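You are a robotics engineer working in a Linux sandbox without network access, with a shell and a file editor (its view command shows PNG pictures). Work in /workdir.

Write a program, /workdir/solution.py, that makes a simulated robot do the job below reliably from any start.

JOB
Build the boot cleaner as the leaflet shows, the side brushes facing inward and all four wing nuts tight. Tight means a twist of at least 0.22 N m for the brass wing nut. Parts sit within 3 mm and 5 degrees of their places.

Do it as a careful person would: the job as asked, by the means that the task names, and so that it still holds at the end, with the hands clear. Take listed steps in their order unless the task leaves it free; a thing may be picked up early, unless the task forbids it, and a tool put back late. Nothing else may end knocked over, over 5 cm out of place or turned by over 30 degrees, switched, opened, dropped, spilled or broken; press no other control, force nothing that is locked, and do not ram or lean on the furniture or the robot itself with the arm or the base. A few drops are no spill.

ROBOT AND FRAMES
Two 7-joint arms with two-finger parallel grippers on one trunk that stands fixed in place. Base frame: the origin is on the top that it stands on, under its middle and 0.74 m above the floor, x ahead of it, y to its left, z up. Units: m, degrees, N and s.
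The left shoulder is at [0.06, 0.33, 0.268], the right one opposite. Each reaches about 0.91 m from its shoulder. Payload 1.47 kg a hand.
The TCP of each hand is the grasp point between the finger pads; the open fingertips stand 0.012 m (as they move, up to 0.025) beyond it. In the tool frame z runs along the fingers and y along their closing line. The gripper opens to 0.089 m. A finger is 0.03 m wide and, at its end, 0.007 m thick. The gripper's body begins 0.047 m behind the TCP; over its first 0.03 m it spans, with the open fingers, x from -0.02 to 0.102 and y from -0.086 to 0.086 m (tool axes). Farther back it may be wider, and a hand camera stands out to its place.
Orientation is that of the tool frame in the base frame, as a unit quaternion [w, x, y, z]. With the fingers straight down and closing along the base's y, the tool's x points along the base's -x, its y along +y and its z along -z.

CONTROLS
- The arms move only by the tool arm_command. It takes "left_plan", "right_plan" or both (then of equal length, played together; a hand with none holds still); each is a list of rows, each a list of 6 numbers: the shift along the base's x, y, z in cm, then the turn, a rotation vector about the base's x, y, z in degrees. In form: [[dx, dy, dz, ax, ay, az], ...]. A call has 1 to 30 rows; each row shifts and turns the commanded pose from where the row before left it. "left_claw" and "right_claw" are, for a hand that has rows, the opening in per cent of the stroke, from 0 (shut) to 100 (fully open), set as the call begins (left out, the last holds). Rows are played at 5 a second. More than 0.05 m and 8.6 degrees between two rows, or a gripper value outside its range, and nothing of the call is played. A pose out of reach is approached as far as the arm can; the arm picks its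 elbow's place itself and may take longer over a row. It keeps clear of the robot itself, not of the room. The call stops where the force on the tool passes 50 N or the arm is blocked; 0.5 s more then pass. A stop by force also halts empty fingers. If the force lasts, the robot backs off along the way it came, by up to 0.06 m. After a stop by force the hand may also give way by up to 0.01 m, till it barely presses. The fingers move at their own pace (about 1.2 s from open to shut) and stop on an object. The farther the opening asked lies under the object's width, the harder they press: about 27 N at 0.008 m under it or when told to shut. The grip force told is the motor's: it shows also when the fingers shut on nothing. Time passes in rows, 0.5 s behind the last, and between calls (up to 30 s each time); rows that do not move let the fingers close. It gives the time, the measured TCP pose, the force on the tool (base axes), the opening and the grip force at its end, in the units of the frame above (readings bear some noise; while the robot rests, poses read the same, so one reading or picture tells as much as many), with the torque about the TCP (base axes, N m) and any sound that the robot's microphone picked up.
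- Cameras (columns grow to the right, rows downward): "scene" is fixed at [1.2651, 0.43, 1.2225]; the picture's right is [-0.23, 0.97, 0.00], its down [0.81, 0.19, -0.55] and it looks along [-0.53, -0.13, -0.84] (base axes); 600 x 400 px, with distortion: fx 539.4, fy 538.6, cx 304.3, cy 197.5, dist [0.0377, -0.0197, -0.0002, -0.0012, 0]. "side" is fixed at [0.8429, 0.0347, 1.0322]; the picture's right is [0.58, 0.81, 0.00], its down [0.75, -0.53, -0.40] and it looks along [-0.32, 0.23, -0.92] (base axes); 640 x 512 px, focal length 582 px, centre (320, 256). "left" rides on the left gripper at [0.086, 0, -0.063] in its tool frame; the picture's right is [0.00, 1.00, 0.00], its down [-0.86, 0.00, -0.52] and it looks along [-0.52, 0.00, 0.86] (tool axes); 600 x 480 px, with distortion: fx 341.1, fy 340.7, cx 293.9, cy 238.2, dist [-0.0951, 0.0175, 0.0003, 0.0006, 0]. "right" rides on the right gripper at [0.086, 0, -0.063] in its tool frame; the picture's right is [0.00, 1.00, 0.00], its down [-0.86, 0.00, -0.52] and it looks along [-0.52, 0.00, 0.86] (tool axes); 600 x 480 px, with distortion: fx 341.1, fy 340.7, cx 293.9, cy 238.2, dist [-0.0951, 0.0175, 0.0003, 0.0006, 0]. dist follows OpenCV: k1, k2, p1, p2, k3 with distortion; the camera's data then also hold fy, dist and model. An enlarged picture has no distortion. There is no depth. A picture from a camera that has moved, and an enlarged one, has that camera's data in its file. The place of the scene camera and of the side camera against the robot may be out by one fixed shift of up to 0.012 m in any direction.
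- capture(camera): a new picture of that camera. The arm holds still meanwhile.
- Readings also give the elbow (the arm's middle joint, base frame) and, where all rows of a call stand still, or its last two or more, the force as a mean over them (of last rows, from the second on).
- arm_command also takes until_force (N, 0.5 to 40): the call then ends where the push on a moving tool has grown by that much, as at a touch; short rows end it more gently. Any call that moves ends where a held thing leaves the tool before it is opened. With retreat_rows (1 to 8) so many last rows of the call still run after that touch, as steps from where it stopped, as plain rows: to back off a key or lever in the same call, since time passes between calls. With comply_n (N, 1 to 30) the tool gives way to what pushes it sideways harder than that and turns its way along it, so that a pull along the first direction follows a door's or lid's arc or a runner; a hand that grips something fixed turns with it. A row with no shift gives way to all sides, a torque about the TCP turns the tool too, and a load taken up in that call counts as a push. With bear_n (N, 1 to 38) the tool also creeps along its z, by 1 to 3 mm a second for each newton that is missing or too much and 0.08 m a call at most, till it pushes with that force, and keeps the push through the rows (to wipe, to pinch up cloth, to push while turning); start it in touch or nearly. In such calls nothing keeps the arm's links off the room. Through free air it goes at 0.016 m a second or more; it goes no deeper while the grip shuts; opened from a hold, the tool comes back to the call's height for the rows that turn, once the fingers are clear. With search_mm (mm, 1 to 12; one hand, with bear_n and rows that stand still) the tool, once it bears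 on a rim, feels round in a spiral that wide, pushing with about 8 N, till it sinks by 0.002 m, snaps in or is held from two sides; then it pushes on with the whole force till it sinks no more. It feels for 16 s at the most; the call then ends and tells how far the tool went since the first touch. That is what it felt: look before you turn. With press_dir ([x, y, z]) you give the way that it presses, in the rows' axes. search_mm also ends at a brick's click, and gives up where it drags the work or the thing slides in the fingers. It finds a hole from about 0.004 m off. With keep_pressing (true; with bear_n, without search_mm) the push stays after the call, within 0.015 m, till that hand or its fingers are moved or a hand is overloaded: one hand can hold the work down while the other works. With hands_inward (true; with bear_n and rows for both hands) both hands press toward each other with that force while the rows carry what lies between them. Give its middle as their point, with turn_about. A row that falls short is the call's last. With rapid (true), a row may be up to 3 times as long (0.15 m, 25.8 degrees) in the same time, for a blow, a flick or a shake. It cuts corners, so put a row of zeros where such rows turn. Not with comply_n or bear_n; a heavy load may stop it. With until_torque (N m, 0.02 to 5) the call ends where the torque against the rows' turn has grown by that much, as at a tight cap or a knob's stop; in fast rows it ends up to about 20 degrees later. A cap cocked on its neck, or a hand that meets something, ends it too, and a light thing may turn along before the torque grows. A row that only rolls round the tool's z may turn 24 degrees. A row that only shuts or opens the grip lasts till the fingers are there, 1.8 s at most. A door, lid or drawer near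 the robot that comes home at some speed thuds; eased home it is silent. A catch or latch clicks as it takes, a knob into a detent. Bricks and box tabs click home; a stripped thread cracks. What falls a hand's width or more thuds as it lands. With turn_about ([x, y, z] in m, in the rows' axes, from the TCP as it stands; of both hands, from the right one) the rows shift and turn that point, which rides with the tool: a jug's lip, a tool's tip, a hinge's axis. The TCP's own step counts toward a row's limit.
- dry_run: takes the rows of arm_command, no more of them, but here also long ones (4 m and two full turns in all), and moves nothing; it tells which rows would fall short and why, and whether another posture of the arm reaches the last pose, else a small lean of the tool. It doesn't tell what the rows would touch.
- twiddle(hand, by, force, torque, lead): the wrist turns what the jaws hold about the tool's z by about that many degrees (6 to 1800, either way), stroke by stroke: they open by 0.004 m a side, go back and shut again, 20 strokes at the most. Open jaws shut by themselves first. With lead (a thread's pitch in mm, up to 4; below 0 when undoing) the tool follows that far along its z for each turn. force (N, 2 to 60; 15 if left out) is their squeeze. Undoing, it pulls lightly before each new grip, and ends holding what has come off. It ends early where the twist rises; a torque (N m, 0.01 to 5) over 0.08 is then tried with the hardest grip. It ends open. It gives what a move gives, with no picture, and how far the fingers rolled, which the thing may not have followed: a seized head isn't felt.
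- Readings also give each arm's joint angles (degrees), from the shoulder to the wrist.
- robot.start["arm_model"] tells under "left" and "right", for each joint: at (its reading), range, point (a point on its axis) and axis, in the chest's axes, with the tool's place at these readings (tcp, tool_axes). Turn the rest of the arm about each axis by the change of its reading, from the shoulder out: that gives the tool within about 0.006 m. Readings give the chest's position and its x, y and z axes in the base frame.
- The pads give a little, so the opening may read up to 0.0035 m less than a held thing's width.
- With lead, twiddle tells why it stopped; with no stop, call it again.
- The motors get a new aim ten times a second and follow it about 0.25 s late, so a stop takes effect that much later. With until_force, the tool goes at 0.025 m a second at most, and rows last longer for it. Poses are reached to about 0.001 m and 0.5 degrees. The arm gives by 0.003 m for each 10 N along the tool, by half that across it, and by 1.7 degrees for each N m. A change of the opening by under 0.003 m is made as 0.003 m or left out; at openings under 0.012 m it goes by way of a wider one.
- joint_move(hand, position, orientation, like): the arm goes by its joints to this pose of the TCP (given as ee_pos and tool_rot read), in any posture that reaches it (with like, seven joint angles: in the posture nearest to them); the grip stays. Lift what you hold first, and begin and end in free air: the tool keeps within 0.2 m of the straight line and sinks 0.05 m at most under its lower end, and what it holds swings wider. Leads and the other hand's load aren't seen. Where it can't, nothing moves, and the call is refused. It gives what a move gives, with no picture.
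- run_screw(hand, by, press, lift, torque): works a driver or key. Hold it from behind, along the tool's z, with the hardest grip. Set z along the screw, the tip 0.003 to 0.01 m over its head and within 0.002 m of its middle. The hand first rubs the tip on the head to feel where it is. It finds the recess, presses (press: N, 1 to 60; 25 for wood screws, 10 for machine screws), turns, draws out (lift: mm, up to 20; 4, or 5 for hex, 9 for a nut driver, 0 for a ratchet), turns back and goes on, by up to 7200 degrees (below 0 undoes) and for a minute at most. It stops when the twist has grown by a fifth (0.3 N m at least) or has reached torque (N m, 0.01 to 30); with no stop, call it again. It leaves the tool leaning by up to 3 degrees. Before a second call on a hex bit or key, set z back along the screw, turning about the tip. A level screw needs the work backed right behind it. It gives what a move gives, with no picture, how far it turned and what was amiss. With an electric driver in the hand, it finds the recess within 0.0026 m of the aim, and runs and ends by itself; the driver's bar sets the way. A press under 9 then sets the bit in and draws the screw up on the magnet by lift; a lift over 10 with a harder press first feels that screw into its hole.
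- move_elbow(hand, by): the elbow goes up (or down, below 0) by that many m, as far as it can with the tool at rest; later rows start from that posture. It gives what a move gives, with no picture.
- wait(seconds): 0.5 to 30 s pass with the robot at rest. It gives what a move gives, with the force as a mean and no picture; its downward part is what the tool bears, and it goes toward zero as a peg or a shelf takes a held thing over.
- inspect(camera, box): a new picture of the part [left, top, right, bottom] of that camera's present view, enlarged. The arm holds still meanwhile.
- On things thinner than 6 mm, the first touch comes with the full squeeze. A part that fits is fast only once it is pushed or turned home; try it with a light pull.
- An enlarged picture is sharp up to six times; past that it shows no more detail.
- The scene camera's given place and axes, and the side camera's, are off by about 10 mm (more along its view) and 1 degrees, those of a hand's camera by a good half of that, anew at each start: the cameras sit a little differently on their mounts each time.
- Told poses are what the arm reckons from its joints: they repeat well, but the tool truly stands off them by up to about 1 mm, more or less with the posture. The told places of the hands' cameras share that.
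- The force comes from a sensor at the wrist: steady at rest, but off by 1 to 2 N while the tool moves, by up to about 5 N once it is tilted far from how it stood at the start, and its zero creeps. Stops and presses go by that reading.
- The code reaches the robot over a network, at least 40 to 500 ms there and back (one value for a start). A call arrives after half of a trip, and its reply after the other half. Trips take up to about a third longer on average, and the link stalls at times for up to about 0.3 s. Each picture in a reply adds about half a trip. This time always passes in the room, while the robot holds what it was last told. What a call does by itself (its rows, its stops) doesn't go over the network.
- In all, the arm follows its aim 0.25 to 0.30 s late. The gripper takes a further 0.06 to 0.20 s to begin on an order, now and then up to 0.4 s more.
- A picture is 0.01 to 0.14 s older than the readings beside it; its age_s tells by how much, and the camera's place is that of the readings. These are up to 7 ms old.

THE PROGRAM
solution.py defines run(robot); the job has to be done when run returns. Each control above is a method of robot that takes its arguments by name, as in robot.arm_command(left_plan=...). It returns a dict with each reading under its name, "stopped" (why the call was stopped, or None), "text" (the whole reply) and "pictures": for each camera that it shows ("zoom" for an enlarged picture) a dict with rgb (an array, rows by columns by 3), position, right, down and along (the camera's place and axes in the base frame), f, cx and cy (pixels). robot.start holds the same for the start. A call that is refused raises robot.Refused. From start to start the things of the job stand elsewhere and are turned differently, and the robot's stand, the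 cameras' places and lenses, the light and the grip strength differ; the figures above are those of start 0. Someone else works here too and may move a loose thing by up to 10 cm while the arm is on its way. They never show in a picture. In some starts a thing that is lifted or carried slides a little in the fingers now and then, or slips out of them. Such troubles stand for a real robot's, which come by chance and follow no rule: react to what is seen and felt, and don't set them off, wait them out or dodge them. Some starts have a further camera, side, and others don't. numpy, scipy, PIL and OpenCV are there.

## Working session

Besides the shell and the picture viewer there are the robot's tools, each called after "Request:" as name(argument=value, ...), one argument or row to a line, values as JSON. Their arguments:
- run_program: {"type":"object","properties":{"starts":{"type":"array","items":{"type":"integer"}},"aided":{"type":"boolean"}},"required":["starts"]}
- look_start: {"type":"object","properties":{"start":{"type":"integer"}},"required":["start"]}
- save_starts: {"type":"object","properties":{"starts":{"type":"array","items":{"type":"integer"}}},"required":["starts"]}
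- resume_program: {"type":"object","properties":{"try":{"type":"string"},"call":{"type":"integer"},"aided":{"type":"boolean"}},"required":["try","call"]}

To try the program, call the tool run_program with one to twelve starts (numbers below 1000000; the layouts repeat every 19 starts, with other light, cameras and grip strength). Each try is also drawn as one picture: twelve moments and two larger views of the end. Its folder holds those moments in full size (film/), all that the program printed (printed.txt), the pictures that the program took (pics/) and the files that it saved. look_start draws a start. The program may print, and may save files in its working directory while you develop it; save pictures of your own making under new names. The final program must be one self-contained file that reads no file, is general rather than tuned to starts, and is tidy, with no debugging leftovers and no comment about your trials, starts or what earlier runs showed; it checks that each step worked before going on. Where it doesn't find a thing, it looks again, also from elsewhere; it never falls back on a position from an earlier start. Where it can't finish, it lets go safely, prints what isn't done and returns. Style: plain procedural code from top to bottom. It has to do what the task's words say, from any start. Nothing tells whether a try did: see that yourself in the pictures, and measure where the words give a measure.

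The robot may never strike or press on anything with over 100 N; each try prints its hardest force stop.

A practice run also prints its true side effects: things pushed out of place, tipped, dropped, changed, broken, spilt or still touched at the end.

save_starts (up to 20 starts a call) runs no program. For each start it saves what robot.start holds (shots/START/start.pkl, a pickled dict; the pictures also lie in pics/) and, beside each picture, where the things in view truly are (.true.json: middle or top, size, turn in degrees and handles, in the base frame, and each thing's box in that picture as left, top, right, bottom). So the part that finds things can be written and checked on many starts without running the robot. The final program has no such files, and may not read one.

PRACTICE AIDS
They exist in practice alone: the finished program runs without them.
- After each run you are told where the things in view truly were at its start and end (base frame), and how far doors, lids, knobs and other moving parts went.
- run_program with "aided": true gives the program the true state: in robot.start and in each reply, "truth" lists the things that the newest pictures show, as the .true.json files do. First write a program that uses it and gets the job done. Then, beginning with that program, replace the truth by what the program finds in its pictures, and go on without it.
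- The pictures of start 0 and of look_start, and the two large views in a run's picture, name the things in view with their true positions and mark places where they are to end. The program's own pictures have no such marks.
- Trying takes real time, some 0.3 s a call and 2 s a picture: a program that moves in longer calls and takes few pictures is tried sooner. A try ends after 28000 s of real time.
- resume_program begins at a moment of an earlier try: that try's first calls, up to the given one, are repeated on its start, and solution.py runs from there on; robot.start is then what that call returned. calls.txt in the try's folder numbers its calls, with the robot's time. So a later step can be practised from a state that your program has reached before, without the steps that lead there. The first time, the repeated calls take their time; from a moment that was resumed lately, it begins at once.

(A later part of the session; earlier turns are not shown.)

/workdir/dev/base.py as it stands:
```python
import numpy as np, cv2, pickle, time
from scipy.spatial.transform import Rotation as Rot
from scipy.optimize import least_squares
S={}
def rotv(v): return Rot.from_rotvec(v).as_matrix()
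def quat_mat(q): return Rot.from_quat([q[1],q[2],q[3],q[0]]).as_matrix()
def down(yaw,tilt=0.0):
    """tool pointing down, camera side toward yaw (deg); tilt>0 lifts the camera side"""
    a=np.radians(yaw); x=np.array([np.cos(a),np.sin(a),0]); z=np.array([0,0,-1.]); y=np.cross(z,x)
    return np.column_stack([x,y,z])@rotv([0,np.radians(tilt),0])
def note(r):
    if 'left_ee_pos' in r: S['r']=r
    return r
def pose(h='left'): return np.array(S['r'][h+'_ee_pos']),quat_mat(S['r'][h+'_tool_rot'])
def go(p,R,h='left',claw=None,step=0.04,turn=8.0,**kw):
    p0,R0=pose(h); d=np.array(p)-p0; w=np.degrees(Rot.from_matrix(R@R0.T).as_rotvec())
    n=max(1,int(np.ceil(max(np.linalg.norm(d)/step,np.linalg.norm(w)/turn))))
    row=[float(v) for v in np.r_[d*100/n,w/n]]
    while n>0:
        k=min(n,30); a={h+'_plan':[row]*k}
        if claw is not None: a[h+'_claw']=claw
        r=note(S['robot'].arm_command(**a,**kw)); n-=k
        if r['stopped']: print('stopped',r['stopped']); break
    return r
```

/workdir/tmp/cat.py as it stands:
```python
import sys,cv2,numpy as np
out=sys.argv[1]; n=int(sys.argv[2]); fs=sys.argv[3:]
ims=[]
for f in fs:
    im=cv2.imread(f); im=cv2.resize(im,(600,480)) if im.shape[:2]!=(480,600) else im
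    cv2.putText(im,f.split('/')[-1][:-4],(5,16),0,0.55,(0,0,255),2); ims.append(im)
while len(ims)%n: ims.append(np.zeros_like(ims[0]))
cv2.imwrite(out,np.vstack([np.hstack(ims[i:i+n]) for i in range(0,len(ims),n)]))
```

Request:
run_program(
  starts=[2],
  aided=true,
)

```text
start 2: the program ran to its end; ended at 70 s after 57 calls; force stops 0; side effects: none; picture: runs/003_start2/film.png
truly, at the start (base frame, m): sole brush middle [0.385, 0.223, 0.03], turned 45.0 degrees; sole brush middle [0.342, 0.179, 0.03], turned 45.0 degrees; sole brush middle [0.654, 0.491, 0.03], turned 45.0 degrees; sole brush middle [0.698, 0.535, 0.03], turned 45.0 degrees; side brush middle [0.291, 0.128, 0.029], turned 45.0 degrees; top rail middle [0.243, 0.08, 0.021], turned 45.0 degrees; side brush middle [0.853, 0.458, 0.029], turned 137.0 degrees; top rail middle [0.797, 0.634, 0.021], turned 45.0 degrees; spacer sleeve middle [0.476, 0.101, 0.034], turned -11.0 degrees; spacer sleeve middle [0.609, 0.26, 0.034], turned -88.0 degrees; spacer sleeve middle [0.58, 0.215, 0.034], turned 40.0 degrees; spacer sleeve middle [0.792, 0.486, 0.034], turned -124.0 degrees; brass wing nut middle [0.425, 0.013, 0.017], turned 40.0 degrees; brass wing nut middle [0.512, 0.063, 0.017], turned 43.0 degrees; brass wing nut middle [0.535, 0.144, 0.017], turned 165.0 degrees; brass wing nut middle [0.77, 0.385, 0.017], turned 51.0 degrees
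truly, at the end (base frame, m): sole brush middle [0.385, 0.223, 0.03], turned 45.0 degrees; sole brush middle [0.342, 0.179, 0.03], turned 45.0 degrees; sole brush middle [0.654, 0.491, 0.03], turned 45.0 degrees; sole brush middle [0.698, 0.535, 0.03], turned 45.0 degrees; side brush middle [0.291, 0.128, 0.029], turned 45.0 degrees; top rail middle [0.243, 0.08, 0.021], turned 45.0 degrees; side brush middle [0.853, 0.458, 0.029], turned 137.0 degrees; top rail middle [0.797, 0.634, 0.021], turned 45.0 degrees; spacer sleeve middle [0.476, 0.101, 0.034], turned -11.0 degrees; spacer sleeve middle [0.609, 0.26, 0.034], turned -88.0 degrees; spacer sleeve middle [0.58, 0.215, 0.034], turned 40.0 degrees; spacer sleeve middle [0.792, 0.486, 0.034], turned -124.0 degrees; brass wing nut middle [0.425, 0.013, 0.017], turned 40.0 degrees; brass wing nut middle [0.512, 0.063, 0.017], turned 43.0 degrees; brass wing nut middle [0.535, 0.144, 0.017], turned 165.0 degrees; brass wing nut middle [0.77, 0.385, 0.017], turned 51.0 degrees
379, 0.124] [-29.4, -5.4, 22.0, 130.3, 19.5, 46.7, -64.7] [0.2, -0.1, -0.1]
[0.52669941 0.35030059 0.2       ]
v2 23.2 [0.5262 0.3505 0.1997] [0.048, 0.916, -0.379, 0.119] [-29.4, -5.1, 22.2, 130.0, 18.5, 46.9, -63.8] [0.1, 0.0, 0.1]
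dict_keys(['stopped', 'text', 'taken', 'truth', 'pictures'])
v 25.6 [0.5663 0.3576 0.25  ] [0.001, 0.996, 0.002, 0.089] [-29.8, -1.1, 26.2, 117.3, 1.4, 53.5, -4.0] [-0.1, -0.1, 0.1]
[0.56506399 0.357      0.25      ]
v2 26.6 [0.5642 0.3566 0.2499] [0.0, 0.996, 0.001, 0.089] [-29.7, -1.5, 26.2, 117.7, 1.6, 53.5, -4.2] [-0.1, 0.0, 0.3]
dict_keys(['stopped', 'text', 'taken', 'truth', 'pictures'])
v 29.0 [0.5517 0.3891 0.2499] [-0.033, 0.921, 0.38, 0.079] [-30.3, -1.6, 25.7, 117.1, -6.7, 56.9, 43.6] [0.3, -0.2, 0.1]
[0.55186505 0.38886505 0.25      ]
v2 29.9 [0.5519 0.389  0.2501] [-0.032, 0.922, 0.378, 0.079] [-30.3, -1.6, 25.7, 117.1, -6.7, 57.0, 43.4] [0.4, 0.0, 0.2]
dict_keys(['stopped', 'text', 'taken', 'truth', 'pictures'])
v 32.4 [0.5201 0.4482 0.2499] [-0.003, 0.704, 0.71, -0.001] [-34.3, 0.5, 20.0, 112.7, -0.5, 67.1, 76.5] [0.2, 0.1, 0.4]
[0.52       0.44816279 0.25      ]
v2 33.3 [0.5203 0.4483 0.2502] [-0.001, 0.708, 0.706, 0.003] [-34.3, 0.1, 20.0, 113.2, -0.3, 66.5, 75.7] [0.1, -0.2, 0.5]
dict_keys(['stopped', 'text', 'taken', 'truth', 'pictures'])
v 39.1 [0.5202 0.3125 0.2497] [-0.059, -0.704, 0.705, -0.058] [-19.1, -2.3, 16.6, 116.1, 11.1, 67.0, -97.1] [0.0, 0.0, 0.5]
[0.52       0.31193601 0.25      ]
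v2 40.1 [0.5203 0.3122 0.2509] [-0.063, -0.704, 0.705, -0.062] [-19.2, -2.3, 16.5, 116.0, 11.6, 67.2, -97.3] [0.1, 0.0, 0.5]
dict_keys(['stopped', 'text', 'taken', 'truth', 'pictures'])
v 42.5 [0.4545 0.2919 0.2486] [0.002, -0.384, 0.923, 0.0] [-13.1, -15.7, 17.0, 129.1, 4.9, 65.8, -133.6] [0.2, -0.1, 0.3]
[0.45553817 0.29253817 0.25      ]
v2 43.7 [0.4566 0.2929 0.2505] [-0.001, -0.383, 0.924, -0.002] [-13.1, -15.2, 16.8, 128.2, 5.0, 66.4, -133.9] [-0.2, 0.1, 0.5]
dict_keys(['stopped', 'text', 'taken', 'truth', 'pictures'])
look 49.8 [0.3957 0.0417 0.1096] [0.103, 0.889, -0.371, 0.248] [-2.6, -1.2, 54.4, 150.6, 70.8, -2.8, -64.8] [0.2, 0.2, 0.1]
look 57.2 [ 0.4782 -0.05    0.1522] [-0.056, 0.897, -0.421, -0.122] [9.3, 46.8, 52.3, 76.7, -33.6, 89.0, 11.8] [0.3, 0.1, 0.3]
look 63.5 [0.488  0.066  0.1522] [0.043, 0.932, 0.338, -0.122] [-13.9, 20.5, 44.2, 110.4, -0.3, 60.1, 69.2] [0.5, 0.2, 0.3]
look 69.1 [0.6595 0.2822 0.249 ] [-0.042, 0.963, -0.213, -0.158] [1.2, 60.6, 34.1, 21.4, -35.1, 119.4, -13.6] [0.5, -0.1, 0.4]
```

```bash
cd /workdir; ls runs; ls runs/*/pics | tail -60 | grep png | tr '\n' ' '
```

```text
002_start2
003_start2
000_left.png 000_right.png 000_scene.png 000_side.png 009_left.png 010_zoom.png 014_left.png 015_zoom.png 018_left.png 019_zoom.png 023_left.png 024_zoom.png 027_left.png 028_zoom.png 032_left.png 033_zoom.png 037_left.png 038_zoom.png 041_left.png 042_zoom.png 047_left.png 048_zoom.png 054_left.png 055_zoom.png 060_left.png 061_zoom.png 066_left.png 067_zoom.png 068_zoom.png 
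```

```bash
cd /workdir; P=runs/003_start2/pics; python3 tmp/cat.py tmp/a.png 3 $P/009_left.png $P/015_zoom.png $P/047_left.png $P/048_zoom.png $P/055_zoom.png $P/061_zoom.png $P/066_left.png $P/067_zoom.png $P/068_zoom.png; cat $P/048_zoom.json; echo; cat $P/047_left.json
```

```text
{"position": [0.4246, 0.0127, 0.2093], "right": [-0.7098, -0.7044, -0.0007], "down": [-0.7044, 0.7098, -0.0009], "along": [0.0011, -0.0002, -1.0], "f": 1690.0, "cx": 299.7, "cy": 240.1, "age_s": 0.044}
{"position": [0.4246, 0.0127, 0.2089], "right": [-0.7101, -0.7041, 0.0], "down": [-0.7041, 0.7101, -0.0005], "along": [0.0004, -0.0003, -1.0], "f": 341.1, "cx": 293.9, "cy": 238.2, "fy": 340.7, "dist": [-0.0951, 0.0175, 0.0003, 0.0006, 0], "model": "radial", "age_s": 0.042}
```

View /workdir/tmp/a.png

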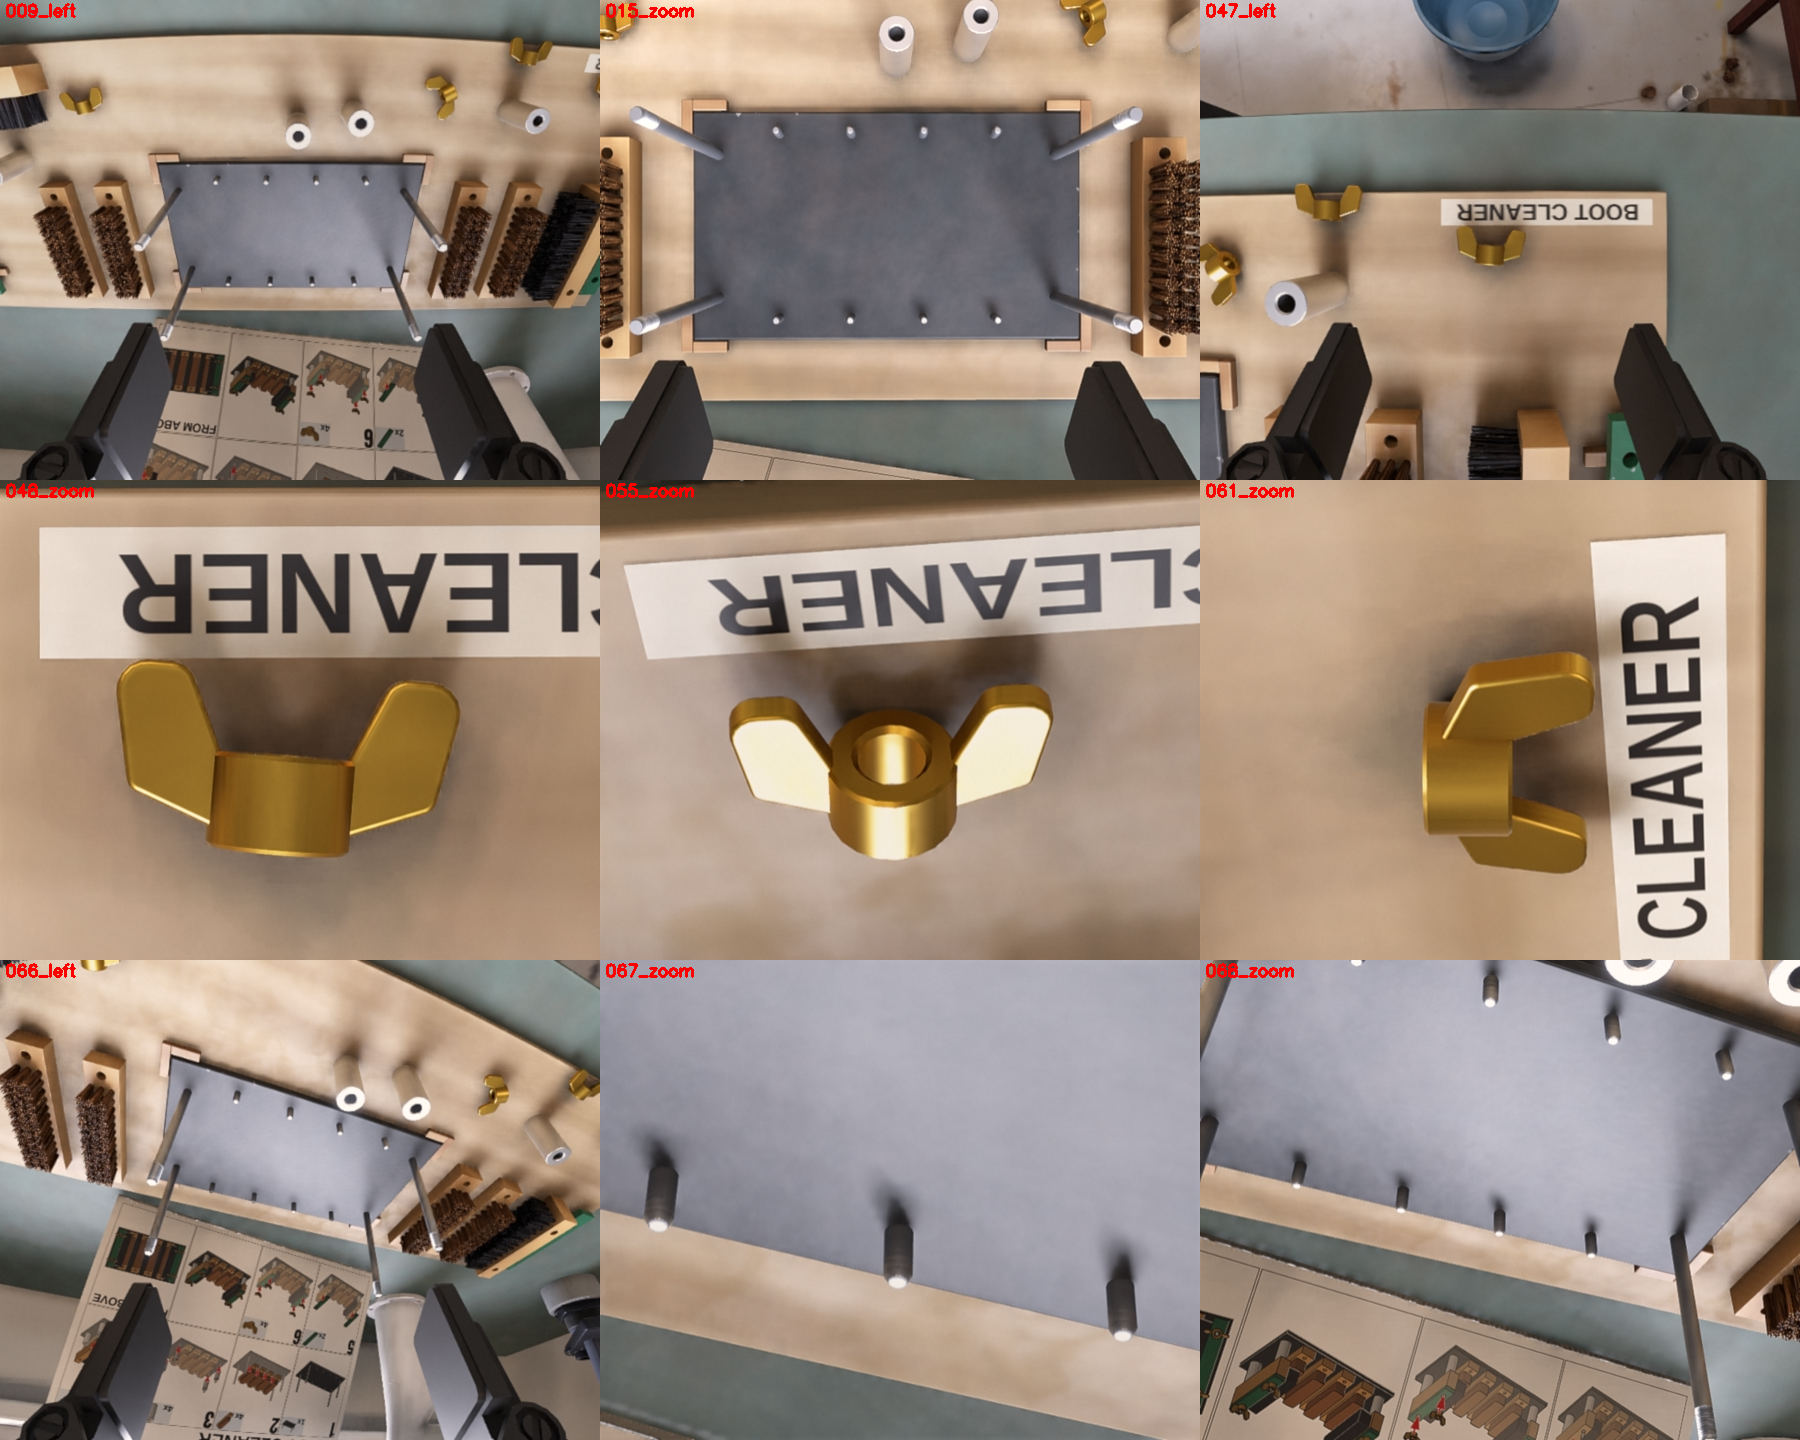

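```bash
cd /workdir; cat dev/base.py > solution.py; cat >> solution.py <<'E'
def run(robot):
    S['robot']=robot; note(robot.start)
    def show(t):
        r=S['r']; p,R=pose(); print(t,r['time_s'],p,r['left_tool_rot'],r['left_joint angles'],r['left_ft_force'])
    go([0.40,-0.15,0.33],down(180),h='right')
    go([0.48,0.36,0.33],down(180)); 
    go([0.48,0.36,0.33],down(70)); show('a')
    go([0.48,0.36,0.33],down(-45)); show('a')
    for i in range(4): note(robot.wait(seconds=0.5)); show('w')
    for row in ([3,0,0,0,0,0],[-3,0,0,0,0,0],[0.05,0,0,0,0,0],[0.05,0,0,0,0,0],[-0.05,0,0,0,0,0],[0,0,0,0,0,8],[0,0,0,0,0,-8],[0,0,-4,0,0,0],[0,0,4,0,0,0]):
        note(robot.arm_command(left_plan=[row])); show(row)
        for i in range(2): note(robot.wait(seconds=0.5)); show('w')
    def B(u,v,z): return np.array([0.52+(u-v)*0.7071,0.357+(u+v)*0.7071,z])
    def proj(pic,P):
        d=P-pic['position']; x=np.array([d@pic['right'],d@pic['down'],d@pic['along']]); x=x[:2]/x[2]; r2=x@x
        x=x*(1+pic['dist'][0]*r2+pic['dist'][1]*r2*r2); return x*pic['f']+[pic['cx'],pic['cy']]
    def look(P,yaw,tilt,dist,pts):
        R=down(yaw,tilt); ax=R@np.array([-0.52,0,0.86]); off=R@np.array([0.086,0,-0.063])
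        p=np.array(P)-ax*dist-off
        p0,R0=pose(); go([p0[0],p0[1],max(p0[2],0.2)],R0); go([p[0],p[1],max(p[2],0.2)],R); go(p,R); note(robot.wait(seconds=1)); show('look')
        pic=robot.capture(camera='left')['pictures']['left']
        for P,b in pts:
            c=proj(pic,P)
            try: robot.inspect(camera='left',box=[c[0]-b,c[1]-b*0.8,c[0]+b,c[1]+b*0.8])
            except robot.Refused as e: print(e)
    st=[B(u,v,0.125) for u in(-0.11,0.11) for v in(-0.047,0.047)]
    for yaw,tilt,dist in[(-45,31,0.3),(-45,0,0.3),(45,10,0.3),(-135,0,0.3),(100,5,0.3)]:
        look(B(0,0,0.06),yaw,tilt,dist,[(B(0,0,0.02),170)]+[(s,50) for s in st])
    look(st[0],-45,-25,0.2,[(st[0],50),(st[1],50)])
    look(B(-0.22,0,0.03),-45,31,0.24,[(B(-0.22,0,0.03),150),(B(-0.19,-0.06,0.03),50)])
    look(B(-0.35,0,0.03),-45,31,0.24,[(B(-0.35,0,0.03),150),(B(-0.39,-0.05,0.03),50),(B(-0.33,-0.05,0.05),50)])
    look(B(-0.3,-0.05,0.03),-45,-10,0.26,[(B(-0.3,-0.05,0.03),150),(B(-0.25,-0.06,0.03),50),(B(-0.33,-0.06,0.03),50)])
    look([0.476,0.101,0.05],-45,31,0.2,[(np.array([0.476,0.101,0.05]),50)])
    print(robot.joint_move(hand='left',position=[0.5,0.35,0.25],orientation=[0,0.924,-0.383,0],like=[0,0,0,110,0,70,-45])['text'])
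    for i in range(3): note(robot.arm_command(left_plan=[[0,0,0,0,0,0]]*10)); show('still')
    for i in range(3): note(robot.arm_command(left_plan=[[1,0,0,0,0,0]]*5+[[-1,0,0,0,0,0]]*5)); show('moving')
E
```

```text
(no output)
```

Request:
run_program(
  starts=[2],
)

```text
start 2: the program ran to its end; ended at 134 s after 128 calls; force stops 0; side effects: none; picture: runs/004_start2/film.png
truly, at the start (base frame, m): sole brush middle [0.385, 0.223, 0.03], turned 45.0 degrees; sole brush middle [0.342, 0.179, 0.03], turned 45.0 degrees; sole brush middle [0.654, 0.491, 0.03], turned 45.0 degrees; sole brush middle [0.698, 0.535, 0.03], turned 45.0 degrees; side brush middle [0.291, 0.128, 0.029], turned 45.0 degrees; top rail middle [0.243, 0.08, 0.021], turned 45.0 degrees; side brush middle [0.853, 0.458, 0.029], turned 137.0 degrees; top rail middle [0.797, 0.634, 0.021], turned 45.0 degrees; spacer sleeve middle [0.476, 0.101, 0.034], turned -11.0 degrees; spacer sleeve middle [0.609, 0.26, 0.034], turned -88.0 degrees; spacer sleeve middle [0.58, 0.215, 0.034], turned 40.0 degrees; spacer sleeve middle [0.792, 0.486, 0.034], turned -124.0 degrees; brass wing nut middle [0.425, 0.013, 0.017], turned 40.0 degrees; brass wing nut middle [0.512, 0.063, 0.017], turned 43.0 degrees; brass wing nut middle [0.535, 0.144, 0.017], turned 165.0 degrees; brass wing nut middle [0.77, 0.385, 0.017], turned 51.0 degrees
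truly, at the end (base frame, m): sole brush middle [0.386, 0.222, 0.03], turned 45.0 degrees; sole brush middle [0.342, 0.179, 0.03], turned 45.0 degrees; sole brush middle [0.654, 0.491, 0.03], turned 45.0 degrees; sole brush middle [0.698, 0.535, 0.03], turned 45.0 degrees; side brush middle [0.291, 0.128, 0.029], turned 45.0 degrees; top rail middle [0.243, 0.08, 0.021], turned 45.0 degrees; side brush middle [0.853, 0.458, 0.029], turned 137.0 degrees; top rail middle [0.797, 0.634, 0.021], turned 45.0 degrees; spacer sleeve middle [0.476, 0.101, 0.034], turned -11.0 degrees; spacer sleeve middle [0.609, 0.259, 0.034], turned -88.0 degrees; spacer sleeve middle [0.58, 0.215, 0.034], turned 40.0 degrees; spacer sleeve middle [0.792, 0.486, 0.034], turned -124.0 degrees; brass wing nut middle [0.426, 0.013, 0.017], turned 40.0 degrees; brass wing nut middle [0.513, 0.063, 0.017], turned 43.0 degrees; brass wing nut middle [0.535, 0.144, 0.017], turned 166.0 degrees; brass wing nut middle [0.77, 0.385, 0.017], turned 51.0 degrees
 145.5, -175.3] [0.5, -0.3, 0.3]
look 97.2 [0.4989 0.3802 0.2606] [-0.021, 0.39, 0.92, 0.021] [128.2, -103.6, -39.1, 109.2, -89.3, 145.5, -175.3] [0.4, -0.1, 0.3]
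-89.98485732347214 is not a number from 0 to 600
stopped stopped in row 2 (left hand): the arm was blocked (forearm on something outside); the commanded pose is now the measured one
look 102.6 [0.4973 0.3821 0.2662] [-0.015, 0.39, 0.92, 0.024] [129.6, -104.5, -36.7, 109.5, -90.6, 147.5, -175.4] [0.5, -0.1, 0.2]
-207.1421350887971 is not a number from 0 to 600
-117.38515103955064 is not a number from 0 to 600
-83.13141569002119 is not a number from 0 to 600
look 107.8 [0.4973 0.3821 0.2662] [-0.015, 0.39, 0.92, 0.024] [129.6, -104.5, -36.7, 109.5, -90.6, 147.5, -175.4] [0.6, -0.1, 0.2]
-143.99809400955752 is not a number from 0 to 600
-64.95062223273311 is not a number from 0 to 600
look 113.1 [0.4973 0.3821 0.2662] [-0.015, 0.39, 0.92, 0.024] [129.6, -104.5, -36.7, 109.5, -90.6, 147.5, -175.4] [0.5, -0.1, 0.2]
time_s: 117.4
left_ee_pos: [0.5003, 0.3502, 0.2498]
left_tool_rot: [0.001, 0.924, -0.383, 0.0]
left_ft_force: [0.5, 0.0, 0.4]
left_moment: [0.01, 0.07, 0.0]
left_opening: 0.0887
left_gripper_force: 0.0
left_joint angles: [-0.5, -6.2, -2.1, 120.2, -0.2, 66.2, -47.5]
left_elbow: [0.0809, 0.3319, 0.5652]
right_ee_pos: [0.3998, -0.1501, 0.3301]
right_tool_rot: [0.002, -0.002, 1.0, -0.001]
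right_ft_force: [0.0, -0.2, -0.3]
right_moment: [0.02, 0.0, 0.0]
right_opening: 0.0887
right_gripper_force: 0.1
right_joint angles: [34.3, -18.5, -5.3, 118.8, -1.8, 79.5, -150.7]
right_elbow: [0.027, -0.3579, 0.562]
the left forearm leant on something, up to 15 N
chest position: [0.0, -0.0, 0.2679]
chest axes: [[1.0, 0.0, 0.0], [0.0, 1.0, 0.0], [0.0, 0.0, 1.0]]
stops so far: 2
still 120.1 [0.5002 0.35   0.25  ] [0.001, 0.923, -0.384, 0.0] [-0.4, -6.3, -2.1, 120.2, -0.2, 66.1, -47.6] [0.3, -0.2, 0.4]
still 122.8 [0.5002 0.35   0.25  ] [0.001, 0.923, -0.384, 0.0] [-0.4, -6.3, -2.1, 120.2, -0.2, 66.1, -47.6] [0.3, -0.1, 0.4]
still 125.6 [0.5002 0.35   0.25  ] [0.001, 0.923, -0.384, 0.0] [-0.4, -6.3, -2.1, 120.2, -0.2, 66.1, -47.6] [0.3, -0.1, 0.5]
moving 128.3 [0.5002 0.35   0.2501] [0.0, 0.923, -0.384, 0.0] [-0.4, -6.3, -2.1, 120.2, -0.2, 66.1, -47.6] [0.4, -0.3, 0.4]
moving 131.0 [0.5    0.3499 0.2502] [0.0, 0.923, -0.384, 0.0] [-0.4, -6.4, -2.1, 120.3, -0.2, 66.1, -47.6] [0.6, -0.2, 0.4]
moving 133.8 [0.5001 0.3502 0.2502] [0.0, 0.923, -0.384, 0.0] [-0.5, -6.3, -2.1, 120.2, -0.2, 66.1, -47.6] [0.3, -0.3, 0.5]
```

```bash
cd /workdir; cat runs/004_start2/printed.txt | cut -c1-170;  ls runs/004*/pics | grep png | tr '\n' ' '
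```

```text
a 8.9 [0.4801 0.3592 0.3313] [-0.001, 0.819, 0.574, 0.001] [-39.8, -13.7, 31.6, 112.0, 7.0, 79.6, 59.9] [0.2, -0.3, 0.1]
a 12.6 [0.4801 0.3605 0.3303] [-0.002, 0.923, -0.384, 0.002] [-24.8, -12.2, 18.4, 112.5, 3.8, 78.9, -52.7] [0.0, 0.0, 0.1]
w 13.8 [0.4801 0.36   0.3304] [-0.002, 0.924, -0.383, 0.002] [-24.8, -12.3, 18.5, 112.5, 3.8, 78.9, -52.4] [-0.1, 0.0, 0.0]
w 15.0 [0.4801 0.36   0.3303] [-0.002, 0.924, -0.383, 0.002] [-24.8, -12.3, 18.5, 112.5, 3.8, 78.9, -52.4] [0.0, 0.0, 0.1]
w 16.1 [0.4801 0.36   0.3303] [-0.002, 0.924, -0.383, 0.002] [-24.9, -12.3, 18.5, 112.5, 3.8, 78.9, -52.4] [0.0, 0.0, 0.1]
w 17.3 [0.4801 0.36   0.3303] [-0.002, 0.924, -0.383, 0.002] [-24.8, -12.2, 18.5, 112.5, 3.8, 78.9, -52.4] [0.0, 0.1, 0.1]
[3, 0, 0, 0, 0, 0] 18.2 [0.51   0.3599 0.3304] [-0.002, 0.924, -0.383, 0.001] [-24.5, -6.1, 19.5, 106.5, 1.9, 79.0, -50.4] [-0.1, -0.1, 0.1]
w 19.4 [0.5095 0.3601 0.3301] [-0.002, 0.924, -0.383, 0.002] [-24.5, -6.2, 19.5, 106.7, 1.9, 78.9, -50.4] [0.0, -0.1, 0.0]
w 20.6 [0.5095 0.3601 0.3301] [-0.002, 0.924, -0.383, 0.002] [-24.5, -6.2, 19.5, 106.7, 1.9, 78.9, -50.4] [0.1, -0.1, 0.1]
[-3, 0, 0, 0, 0, 0] 21.5 [0.4794 0.3604 0.33  ] [-0.003, 0.924, -0.383, 0.002] [-24.5, -12.4, 18.1, 112.7, 3.8, 78.7, -52.5] [0.0, 0.1, 0.3]
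w 22.6 [0.4797 0.3604 0.3299] [-0.002, 0.924, -0.383, 0.002] [-24.5, -12.3, 18.2, 112.6, 3.7, 78.8, -52.4] [0.1, -0.1, 0.4]
w 23.8 [0.4797 0.3604 0.3299] [-0.002, 0.924, -0.383, 0.002] [-24.5, -12.3, 18.2, 112.6, 3.7, 78.8, -52.4] [0.1, -0.1, 0.3]
[0.05, 0, 0, 0, 0, 0] 24.8 [0.4809 0.3601 0.3298] [-0.002, 0.924, -0.383, 0.002] [-24.5, -12.1, 18.2, 112.4, 3.7, 78.8, -52.3] [0.1, -0.1, 0.3]
w 25.9 [0.4808 0.3602 0.3298] [-0.002, 0.924, -0.383, 0.002] [-24.5, -12.1, 18.2, 112.4, 3.7, 78.8, -52.3] [0.2, -0.2, 0.4]
w 27.1 [0.4809 0.3601 0.3298] [-0.002, 0.924, -0.383, 0.002] [-24.5, -12.1, 18.2, 112.4, 3.7, 78.8, -52.3] [0.1, -0.3, 0.4]
[0.05, 0, 0, 0, 0, 0] 28.0 [0.4809 0.3601 0.3298] [-0.002, 0.924, -0.383, 0.002] [-24.5, -12.1, 18.2, 112.4, 3.7, 78.8, -52.3] [0.1, -0.1, 0.5]
w 29.2 [0.4809 0.3602 0.3298] [-0.002, 0.924, -0.383, 0.002] [-24.5, -12.1, 18.2, 112.4, 3.7, 78.8, -52.3] [0.2, -0.2, 0.3]
w 30.4 [0.4809 0.3601 0.3298] [-0.002, 0.924, -0.383, 0.002] [-24.5, -12.1, 18.2, 112.4, 3.7, 78.8, -52.3] [0.2, -0.2, 0.5]
[-0.05, 0, 0, 0, 0, 0] 31.3 [0.4809 0.3602 0.3298] [-0.002, 0.924, -0.383, 0.002] [-24.5, -12.1, 18.2, 112.4, 3.7, 78.8, -52.3] [0.3, -0.2, 0.5]
w 32.5 [0.4809 0.3601 0.3298] [-0.002, 0.924, -0.383, 0.002] [-24.5, -12.1, 18.2, 112.4, 3.7, 78.8, -52.3] [0.2, -0.2, 0.5]
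w 33.7 [0.4809 0.3601 0.3298] [-0.002, 0.924, -0.383, 0.002] [-24.5, -12.1, 18.2, 112.4, 3.7, 78.8, -52.3] [0.2, -0.2, 0.4]
[0, 0, 0, 0, 0, 8] 34.6 [0.4806 0.3602 0.3304] [-0.002, 0.948, -0.318, 0.002] [-28.4, -12.3, 21.7, 112.2, 4.5, 79.0, -45.2] [0.1, 0.1, 0.5]
w 35.8 [0.4805 0.3606 0.3303] [-0.002, 0.948, -0.319, 0.002] [-28.4, -12.3, 21.6, 112.2, 4.4, 79.0, -45.2] [0.1, -0.1, 0.3]
w 36.9 [0.4805 0.3606 0.3303] [-0.002, 0.948, -0.319, 0.002] [-28.4, -12.3, 21.6, 112.2, 4.4, 79.0, -45.2] [0.1, -0.1, 0.3]
[0, 0, 0, 0, 0, -8] 37.8 [0.4808 0.3609 0.3303] [-0.002, 0.925, -0.381, 0.002] [-27.5, -12.2, 20.8, 112.3, 4.2, 79.0, -52.7] [0.3, -0.1, 0.4]
w 39.0 [0.4808 0.3606 0.3303] [-0.002, 0.925, -0.38, 0.002] [-27.5, -12.2, 20.8, 112.2, 4.3, 79.0, -52.6] [0.2, -0.1, 0.3]
w 40.2 [0.4808 0.3606 0.3303] [-0.002, 0.925, -0.38, 0.002] [-27.5, -12.2, 20.8, 112.3, 4.3, 79.0, -52.6] [0.2, -0.1, 0.3]
[0, 0, -4, 0, 0, 0] 41.1 [0.4801 0.3602 0.2895] [-0.002, 0.925, -0.381, 0.001] [-26.9, -12.0, 20.8, 118.8, 4.3, 72.4, -52.6] [-0.2, -0.1, -0.2]
w 42.3 [0.4801 0.3603 0.2904] [-0.002, 0.925, -0.38, 0.002] [-26.9, -12.1, 20.8, 118.7, 4.3, 72.4, -52.6] [0.1, -0.1, 0.5]
w 43.5 [0.4801 0.3603 0.2904] [-0.002, 0.925, -0.38, 0.002] [-26.9, -12.1, 20.8, 118.7, 4.3, 72.4, -52.6] [0.1, -0.1, 0.5]
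[0, 0, 4, 0, 0, 0] 44.4 [0.481  0.3604 0.3297] [-0.002, 0.923, -0.384, 0.002] [-26.6, -12.1, 20.1, 112.3, 4.1, 78.9, -53.0] [0.3, -0.3, 0.6]
w 45.6 [0.4801 0.3605 0.3301] [-0.002, 0.923, -0.384, 0.001] [-26.7, -12.2, 20.1, 112.3, 4.1, 79.0, -53.0] [0.2, -0.1, 0.4]
w 46.7 [0.4801 0.3605 0.3301] [-0.002, 0.923, -0.384, 0.001] [-26.6, -12.2, 20.1, 112.3, 4.1, 79.0, -53.0] [0.3, -0.1, 0.4]
look 52.0 [0.4918 0.3851 0.2635] [0.102, 0.891, -0.369, 0.245] [-24.0, -17.8, 4.8, 135.5, 36.8, 53.8, -84.4] [0.1, 0.1, 0.2]
look 58.6 [0.5694 0.3069 0.2545] [-0.003, 0.924, -0.383, 0.0] [-18.4, 7.2, 22.4, 104.5, -3.2, 68.8, -40.1] [0.2, -0.1, 0.4]
look 66.8 [0.5449 0.3815 0.2643] [-0.033, 0.921, 0.381, 0.078] [-20.8, -3.4, 17.0, 116.7, -6.3, 59.4, 44.0] [0.2, 0.0, 0.4]
look 77.2 [0.4712 0.3074 0.2556] [-0.002, -0.383, 0.924, -0.002] [-5.5, -12.0, 7.9, 125.0, 2.1, 67.1, -133.6] [0.3, 0.0, 0.4]
stopped stopped in row 13 (left hand): the arm was blocked; the commanded pose is now the measured one
look 85.9 [0.4988 0.3802 0.2606] [-0.021, 0.39, 0.92, 0.021] [128.2, -103.6, -39.1, 109.2, -89.3, 145.5, -175.3] [0.4, -0.2, 0.3]
look 91.9 [0.4989 0.3802 0.2606] [-0.021, 0.39, 0.92, 0.021] [128.2, -103.6, -39.1, 109.2, -89.3, 145.5, -175.3] [0.5, -0.3, 0.3]
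look 97.2 [0.4989 0.3802 0.2606] [-0.021, 0.39, 0.92, 0.021] [128.2, -103.6, -39.1, 109.2, -89.3, 145.5, -175.3] [0.4, -0.1, 0.3]
-89.98485732347214 is not a number from 0 to 600
stopped stopped in row 2 (left hand): the arm was blocked (forearm on something outside); the commanded pose is now the measured one
look 102.6 [0.4973 0.3821 0.2662] [-0.015, 0.39, 0.92, 0.024] [129.6, -104.5, -36.7, 109.5, -90.6, 147.5, -175.4] [0.5, -0.1, 0.2]
-207.1421350887971 is not a number from 0 to 600
-117.38515103955064 is not a number from 0 to 600
-83.13141569002119 is not a number from 0 to 600
look 107.8 [0.4973 0.3821 0.2662] [-0.015, 0.39, 0.92, 0.024] [129.6, -104.5, -36.7, 109.5, -90.6, 147.5, -175.4] [0.6, -0.1, 0.2]
-143.99809400955752 is not a number from 0 to 600
-64.95062223273311 is not a number from 0 to 600
look 113.1 [0.4973 0.3821 0.2662] [-0.015, 0.39, 0.92, 0.024] [129.6, -104.5, -36.7, 109.5, -90.6, 147.5, -175.4] [0.5, -0.1, 0.2]
time_s: 117.4
left_ee_pos: [0.5003, 0.3502, 0.2498]
left_tool_rot: [0.001, 0.924, -0.383, 0.0]
left_ft_force: [0.5, 0.0, 0.4]
left_moment: [0.01, 0.07, 0.0]
left_opening: 0.0887
left_gripper_force: 0.0
left_joint angles: [-0.5, -6.2, -2.1, 120.2, -0.2, 66.2, -47.5]
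left_elbow: [0.0809, 0.3319, 0.5652]
right_ee_pos: [0.3998, -0.1501, 0.3301]
right_tool_rot: [0.002, -0.002, 1.0, -0.001]
right_ft_force: [0.0, -0.2, -0.3]
right_moment: [0.02, 0.0, 0.0]
right_opening: 0.0887
right_gripper_force: 0.1
right_joint angles: [34.3, -18.5, -5.3, 118.8, -1.8, 79.5, -150.7]
right_elbow: [0.027, -0.3579, 0.562]
the left forearm leant on something, up to 15 N
chest position: [0.0, -0.0, 0.2679]
chest axes: [[1.0, 0.0, 0.0], [0.0, 1.0, 0.0], [0.0, 0.0, 1.0]]
stops so far: 2
still 120.1 [0.5002 0.35   0.25  ] [0.001, 0.923, -0.384, 0.0] [-0.4, -6.3, -2.1, 120.2, -0.2, 66.1, -47.6] [0.3, -0.2, 0.4]
still 122.8 [0.5002 0.35   0.25  ] [0.001, 0.923, -0.384, 0.0] [-0.4, -6.3, -2.1, 120.2, -0.2, 66.1, -47.6] [0.3, -0.1, 0.4]
still 125.6 [0.5002 0.35   0.25  ] [0.001, 0.923, -0.384, 0.0] [-0.4, -6.3, -2.1, 120.2, -0.2, 66.1, -47.6] [0.3, -0.1, 0.5]
moving 128.3 [0.5002 0.35   0.2501] [0.0, 0.923, -0.384, 0.0] [-0.4, -6.3, -2.1, 120.2, -0.2, 66.1, -47.6] [0.4, -0.3, 0.4]
moving 131.0 [0.5    0.3499 0.2502] [0.0, 0.923, -0.384, 0.0] [-0.4, -6.4, -2.1, 120.3, -0.2, 66.1, -47.6] [0.6, -0.2, 0.4]
moving 133.8 [0.5001 0.3502 0.2502] [0.0, 0.923, -0.384, 0.0] [-0.5, -6.3, -2.1, 120.2, -0.2, 66.1, -47.6] [0.3, -0.3, 0.5]
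000_left.png 000_right.png 000_scene.png 000_side.png 048_left.png 049_zoom.png 050_zoom.png 052_zoom.png 053_zoom.png 054_zoom.png 060_left.png 061_zoom.png 062_zoom.png 063_zoom.png 064_zoom.png 065_zoom.png 071_left.png 072_zoom.png 073_zoom.png 074_zoom.png 075_zoom.png 076_zoom.png 083_left.png 084_zoom.png 085_zoom.png 086_zoom.png 087_zoom.png 088_zoom.png 095_left.png 096_zoom.png 097_zoom.png 098_zoom.png 099_zoom.png 100_zoom.png 106_left.png 107_zoom.png 108_zoom.png 114_left.png 115_zoom.png 121_left.png 126_left.png 128_zoom.png 133_left.png 134_zoom.png 
```

```bash
cd /workdir; P=runs/004_start2/pics; python3 tmp/cat.py tmp/a.png 3 $P/050_zoom.png $P/062_zoom.png $P/063_zoom.png $P/073_zoom.png $P/074_zoom.png $P/085_zoom.png
```

```text
(no output)
```

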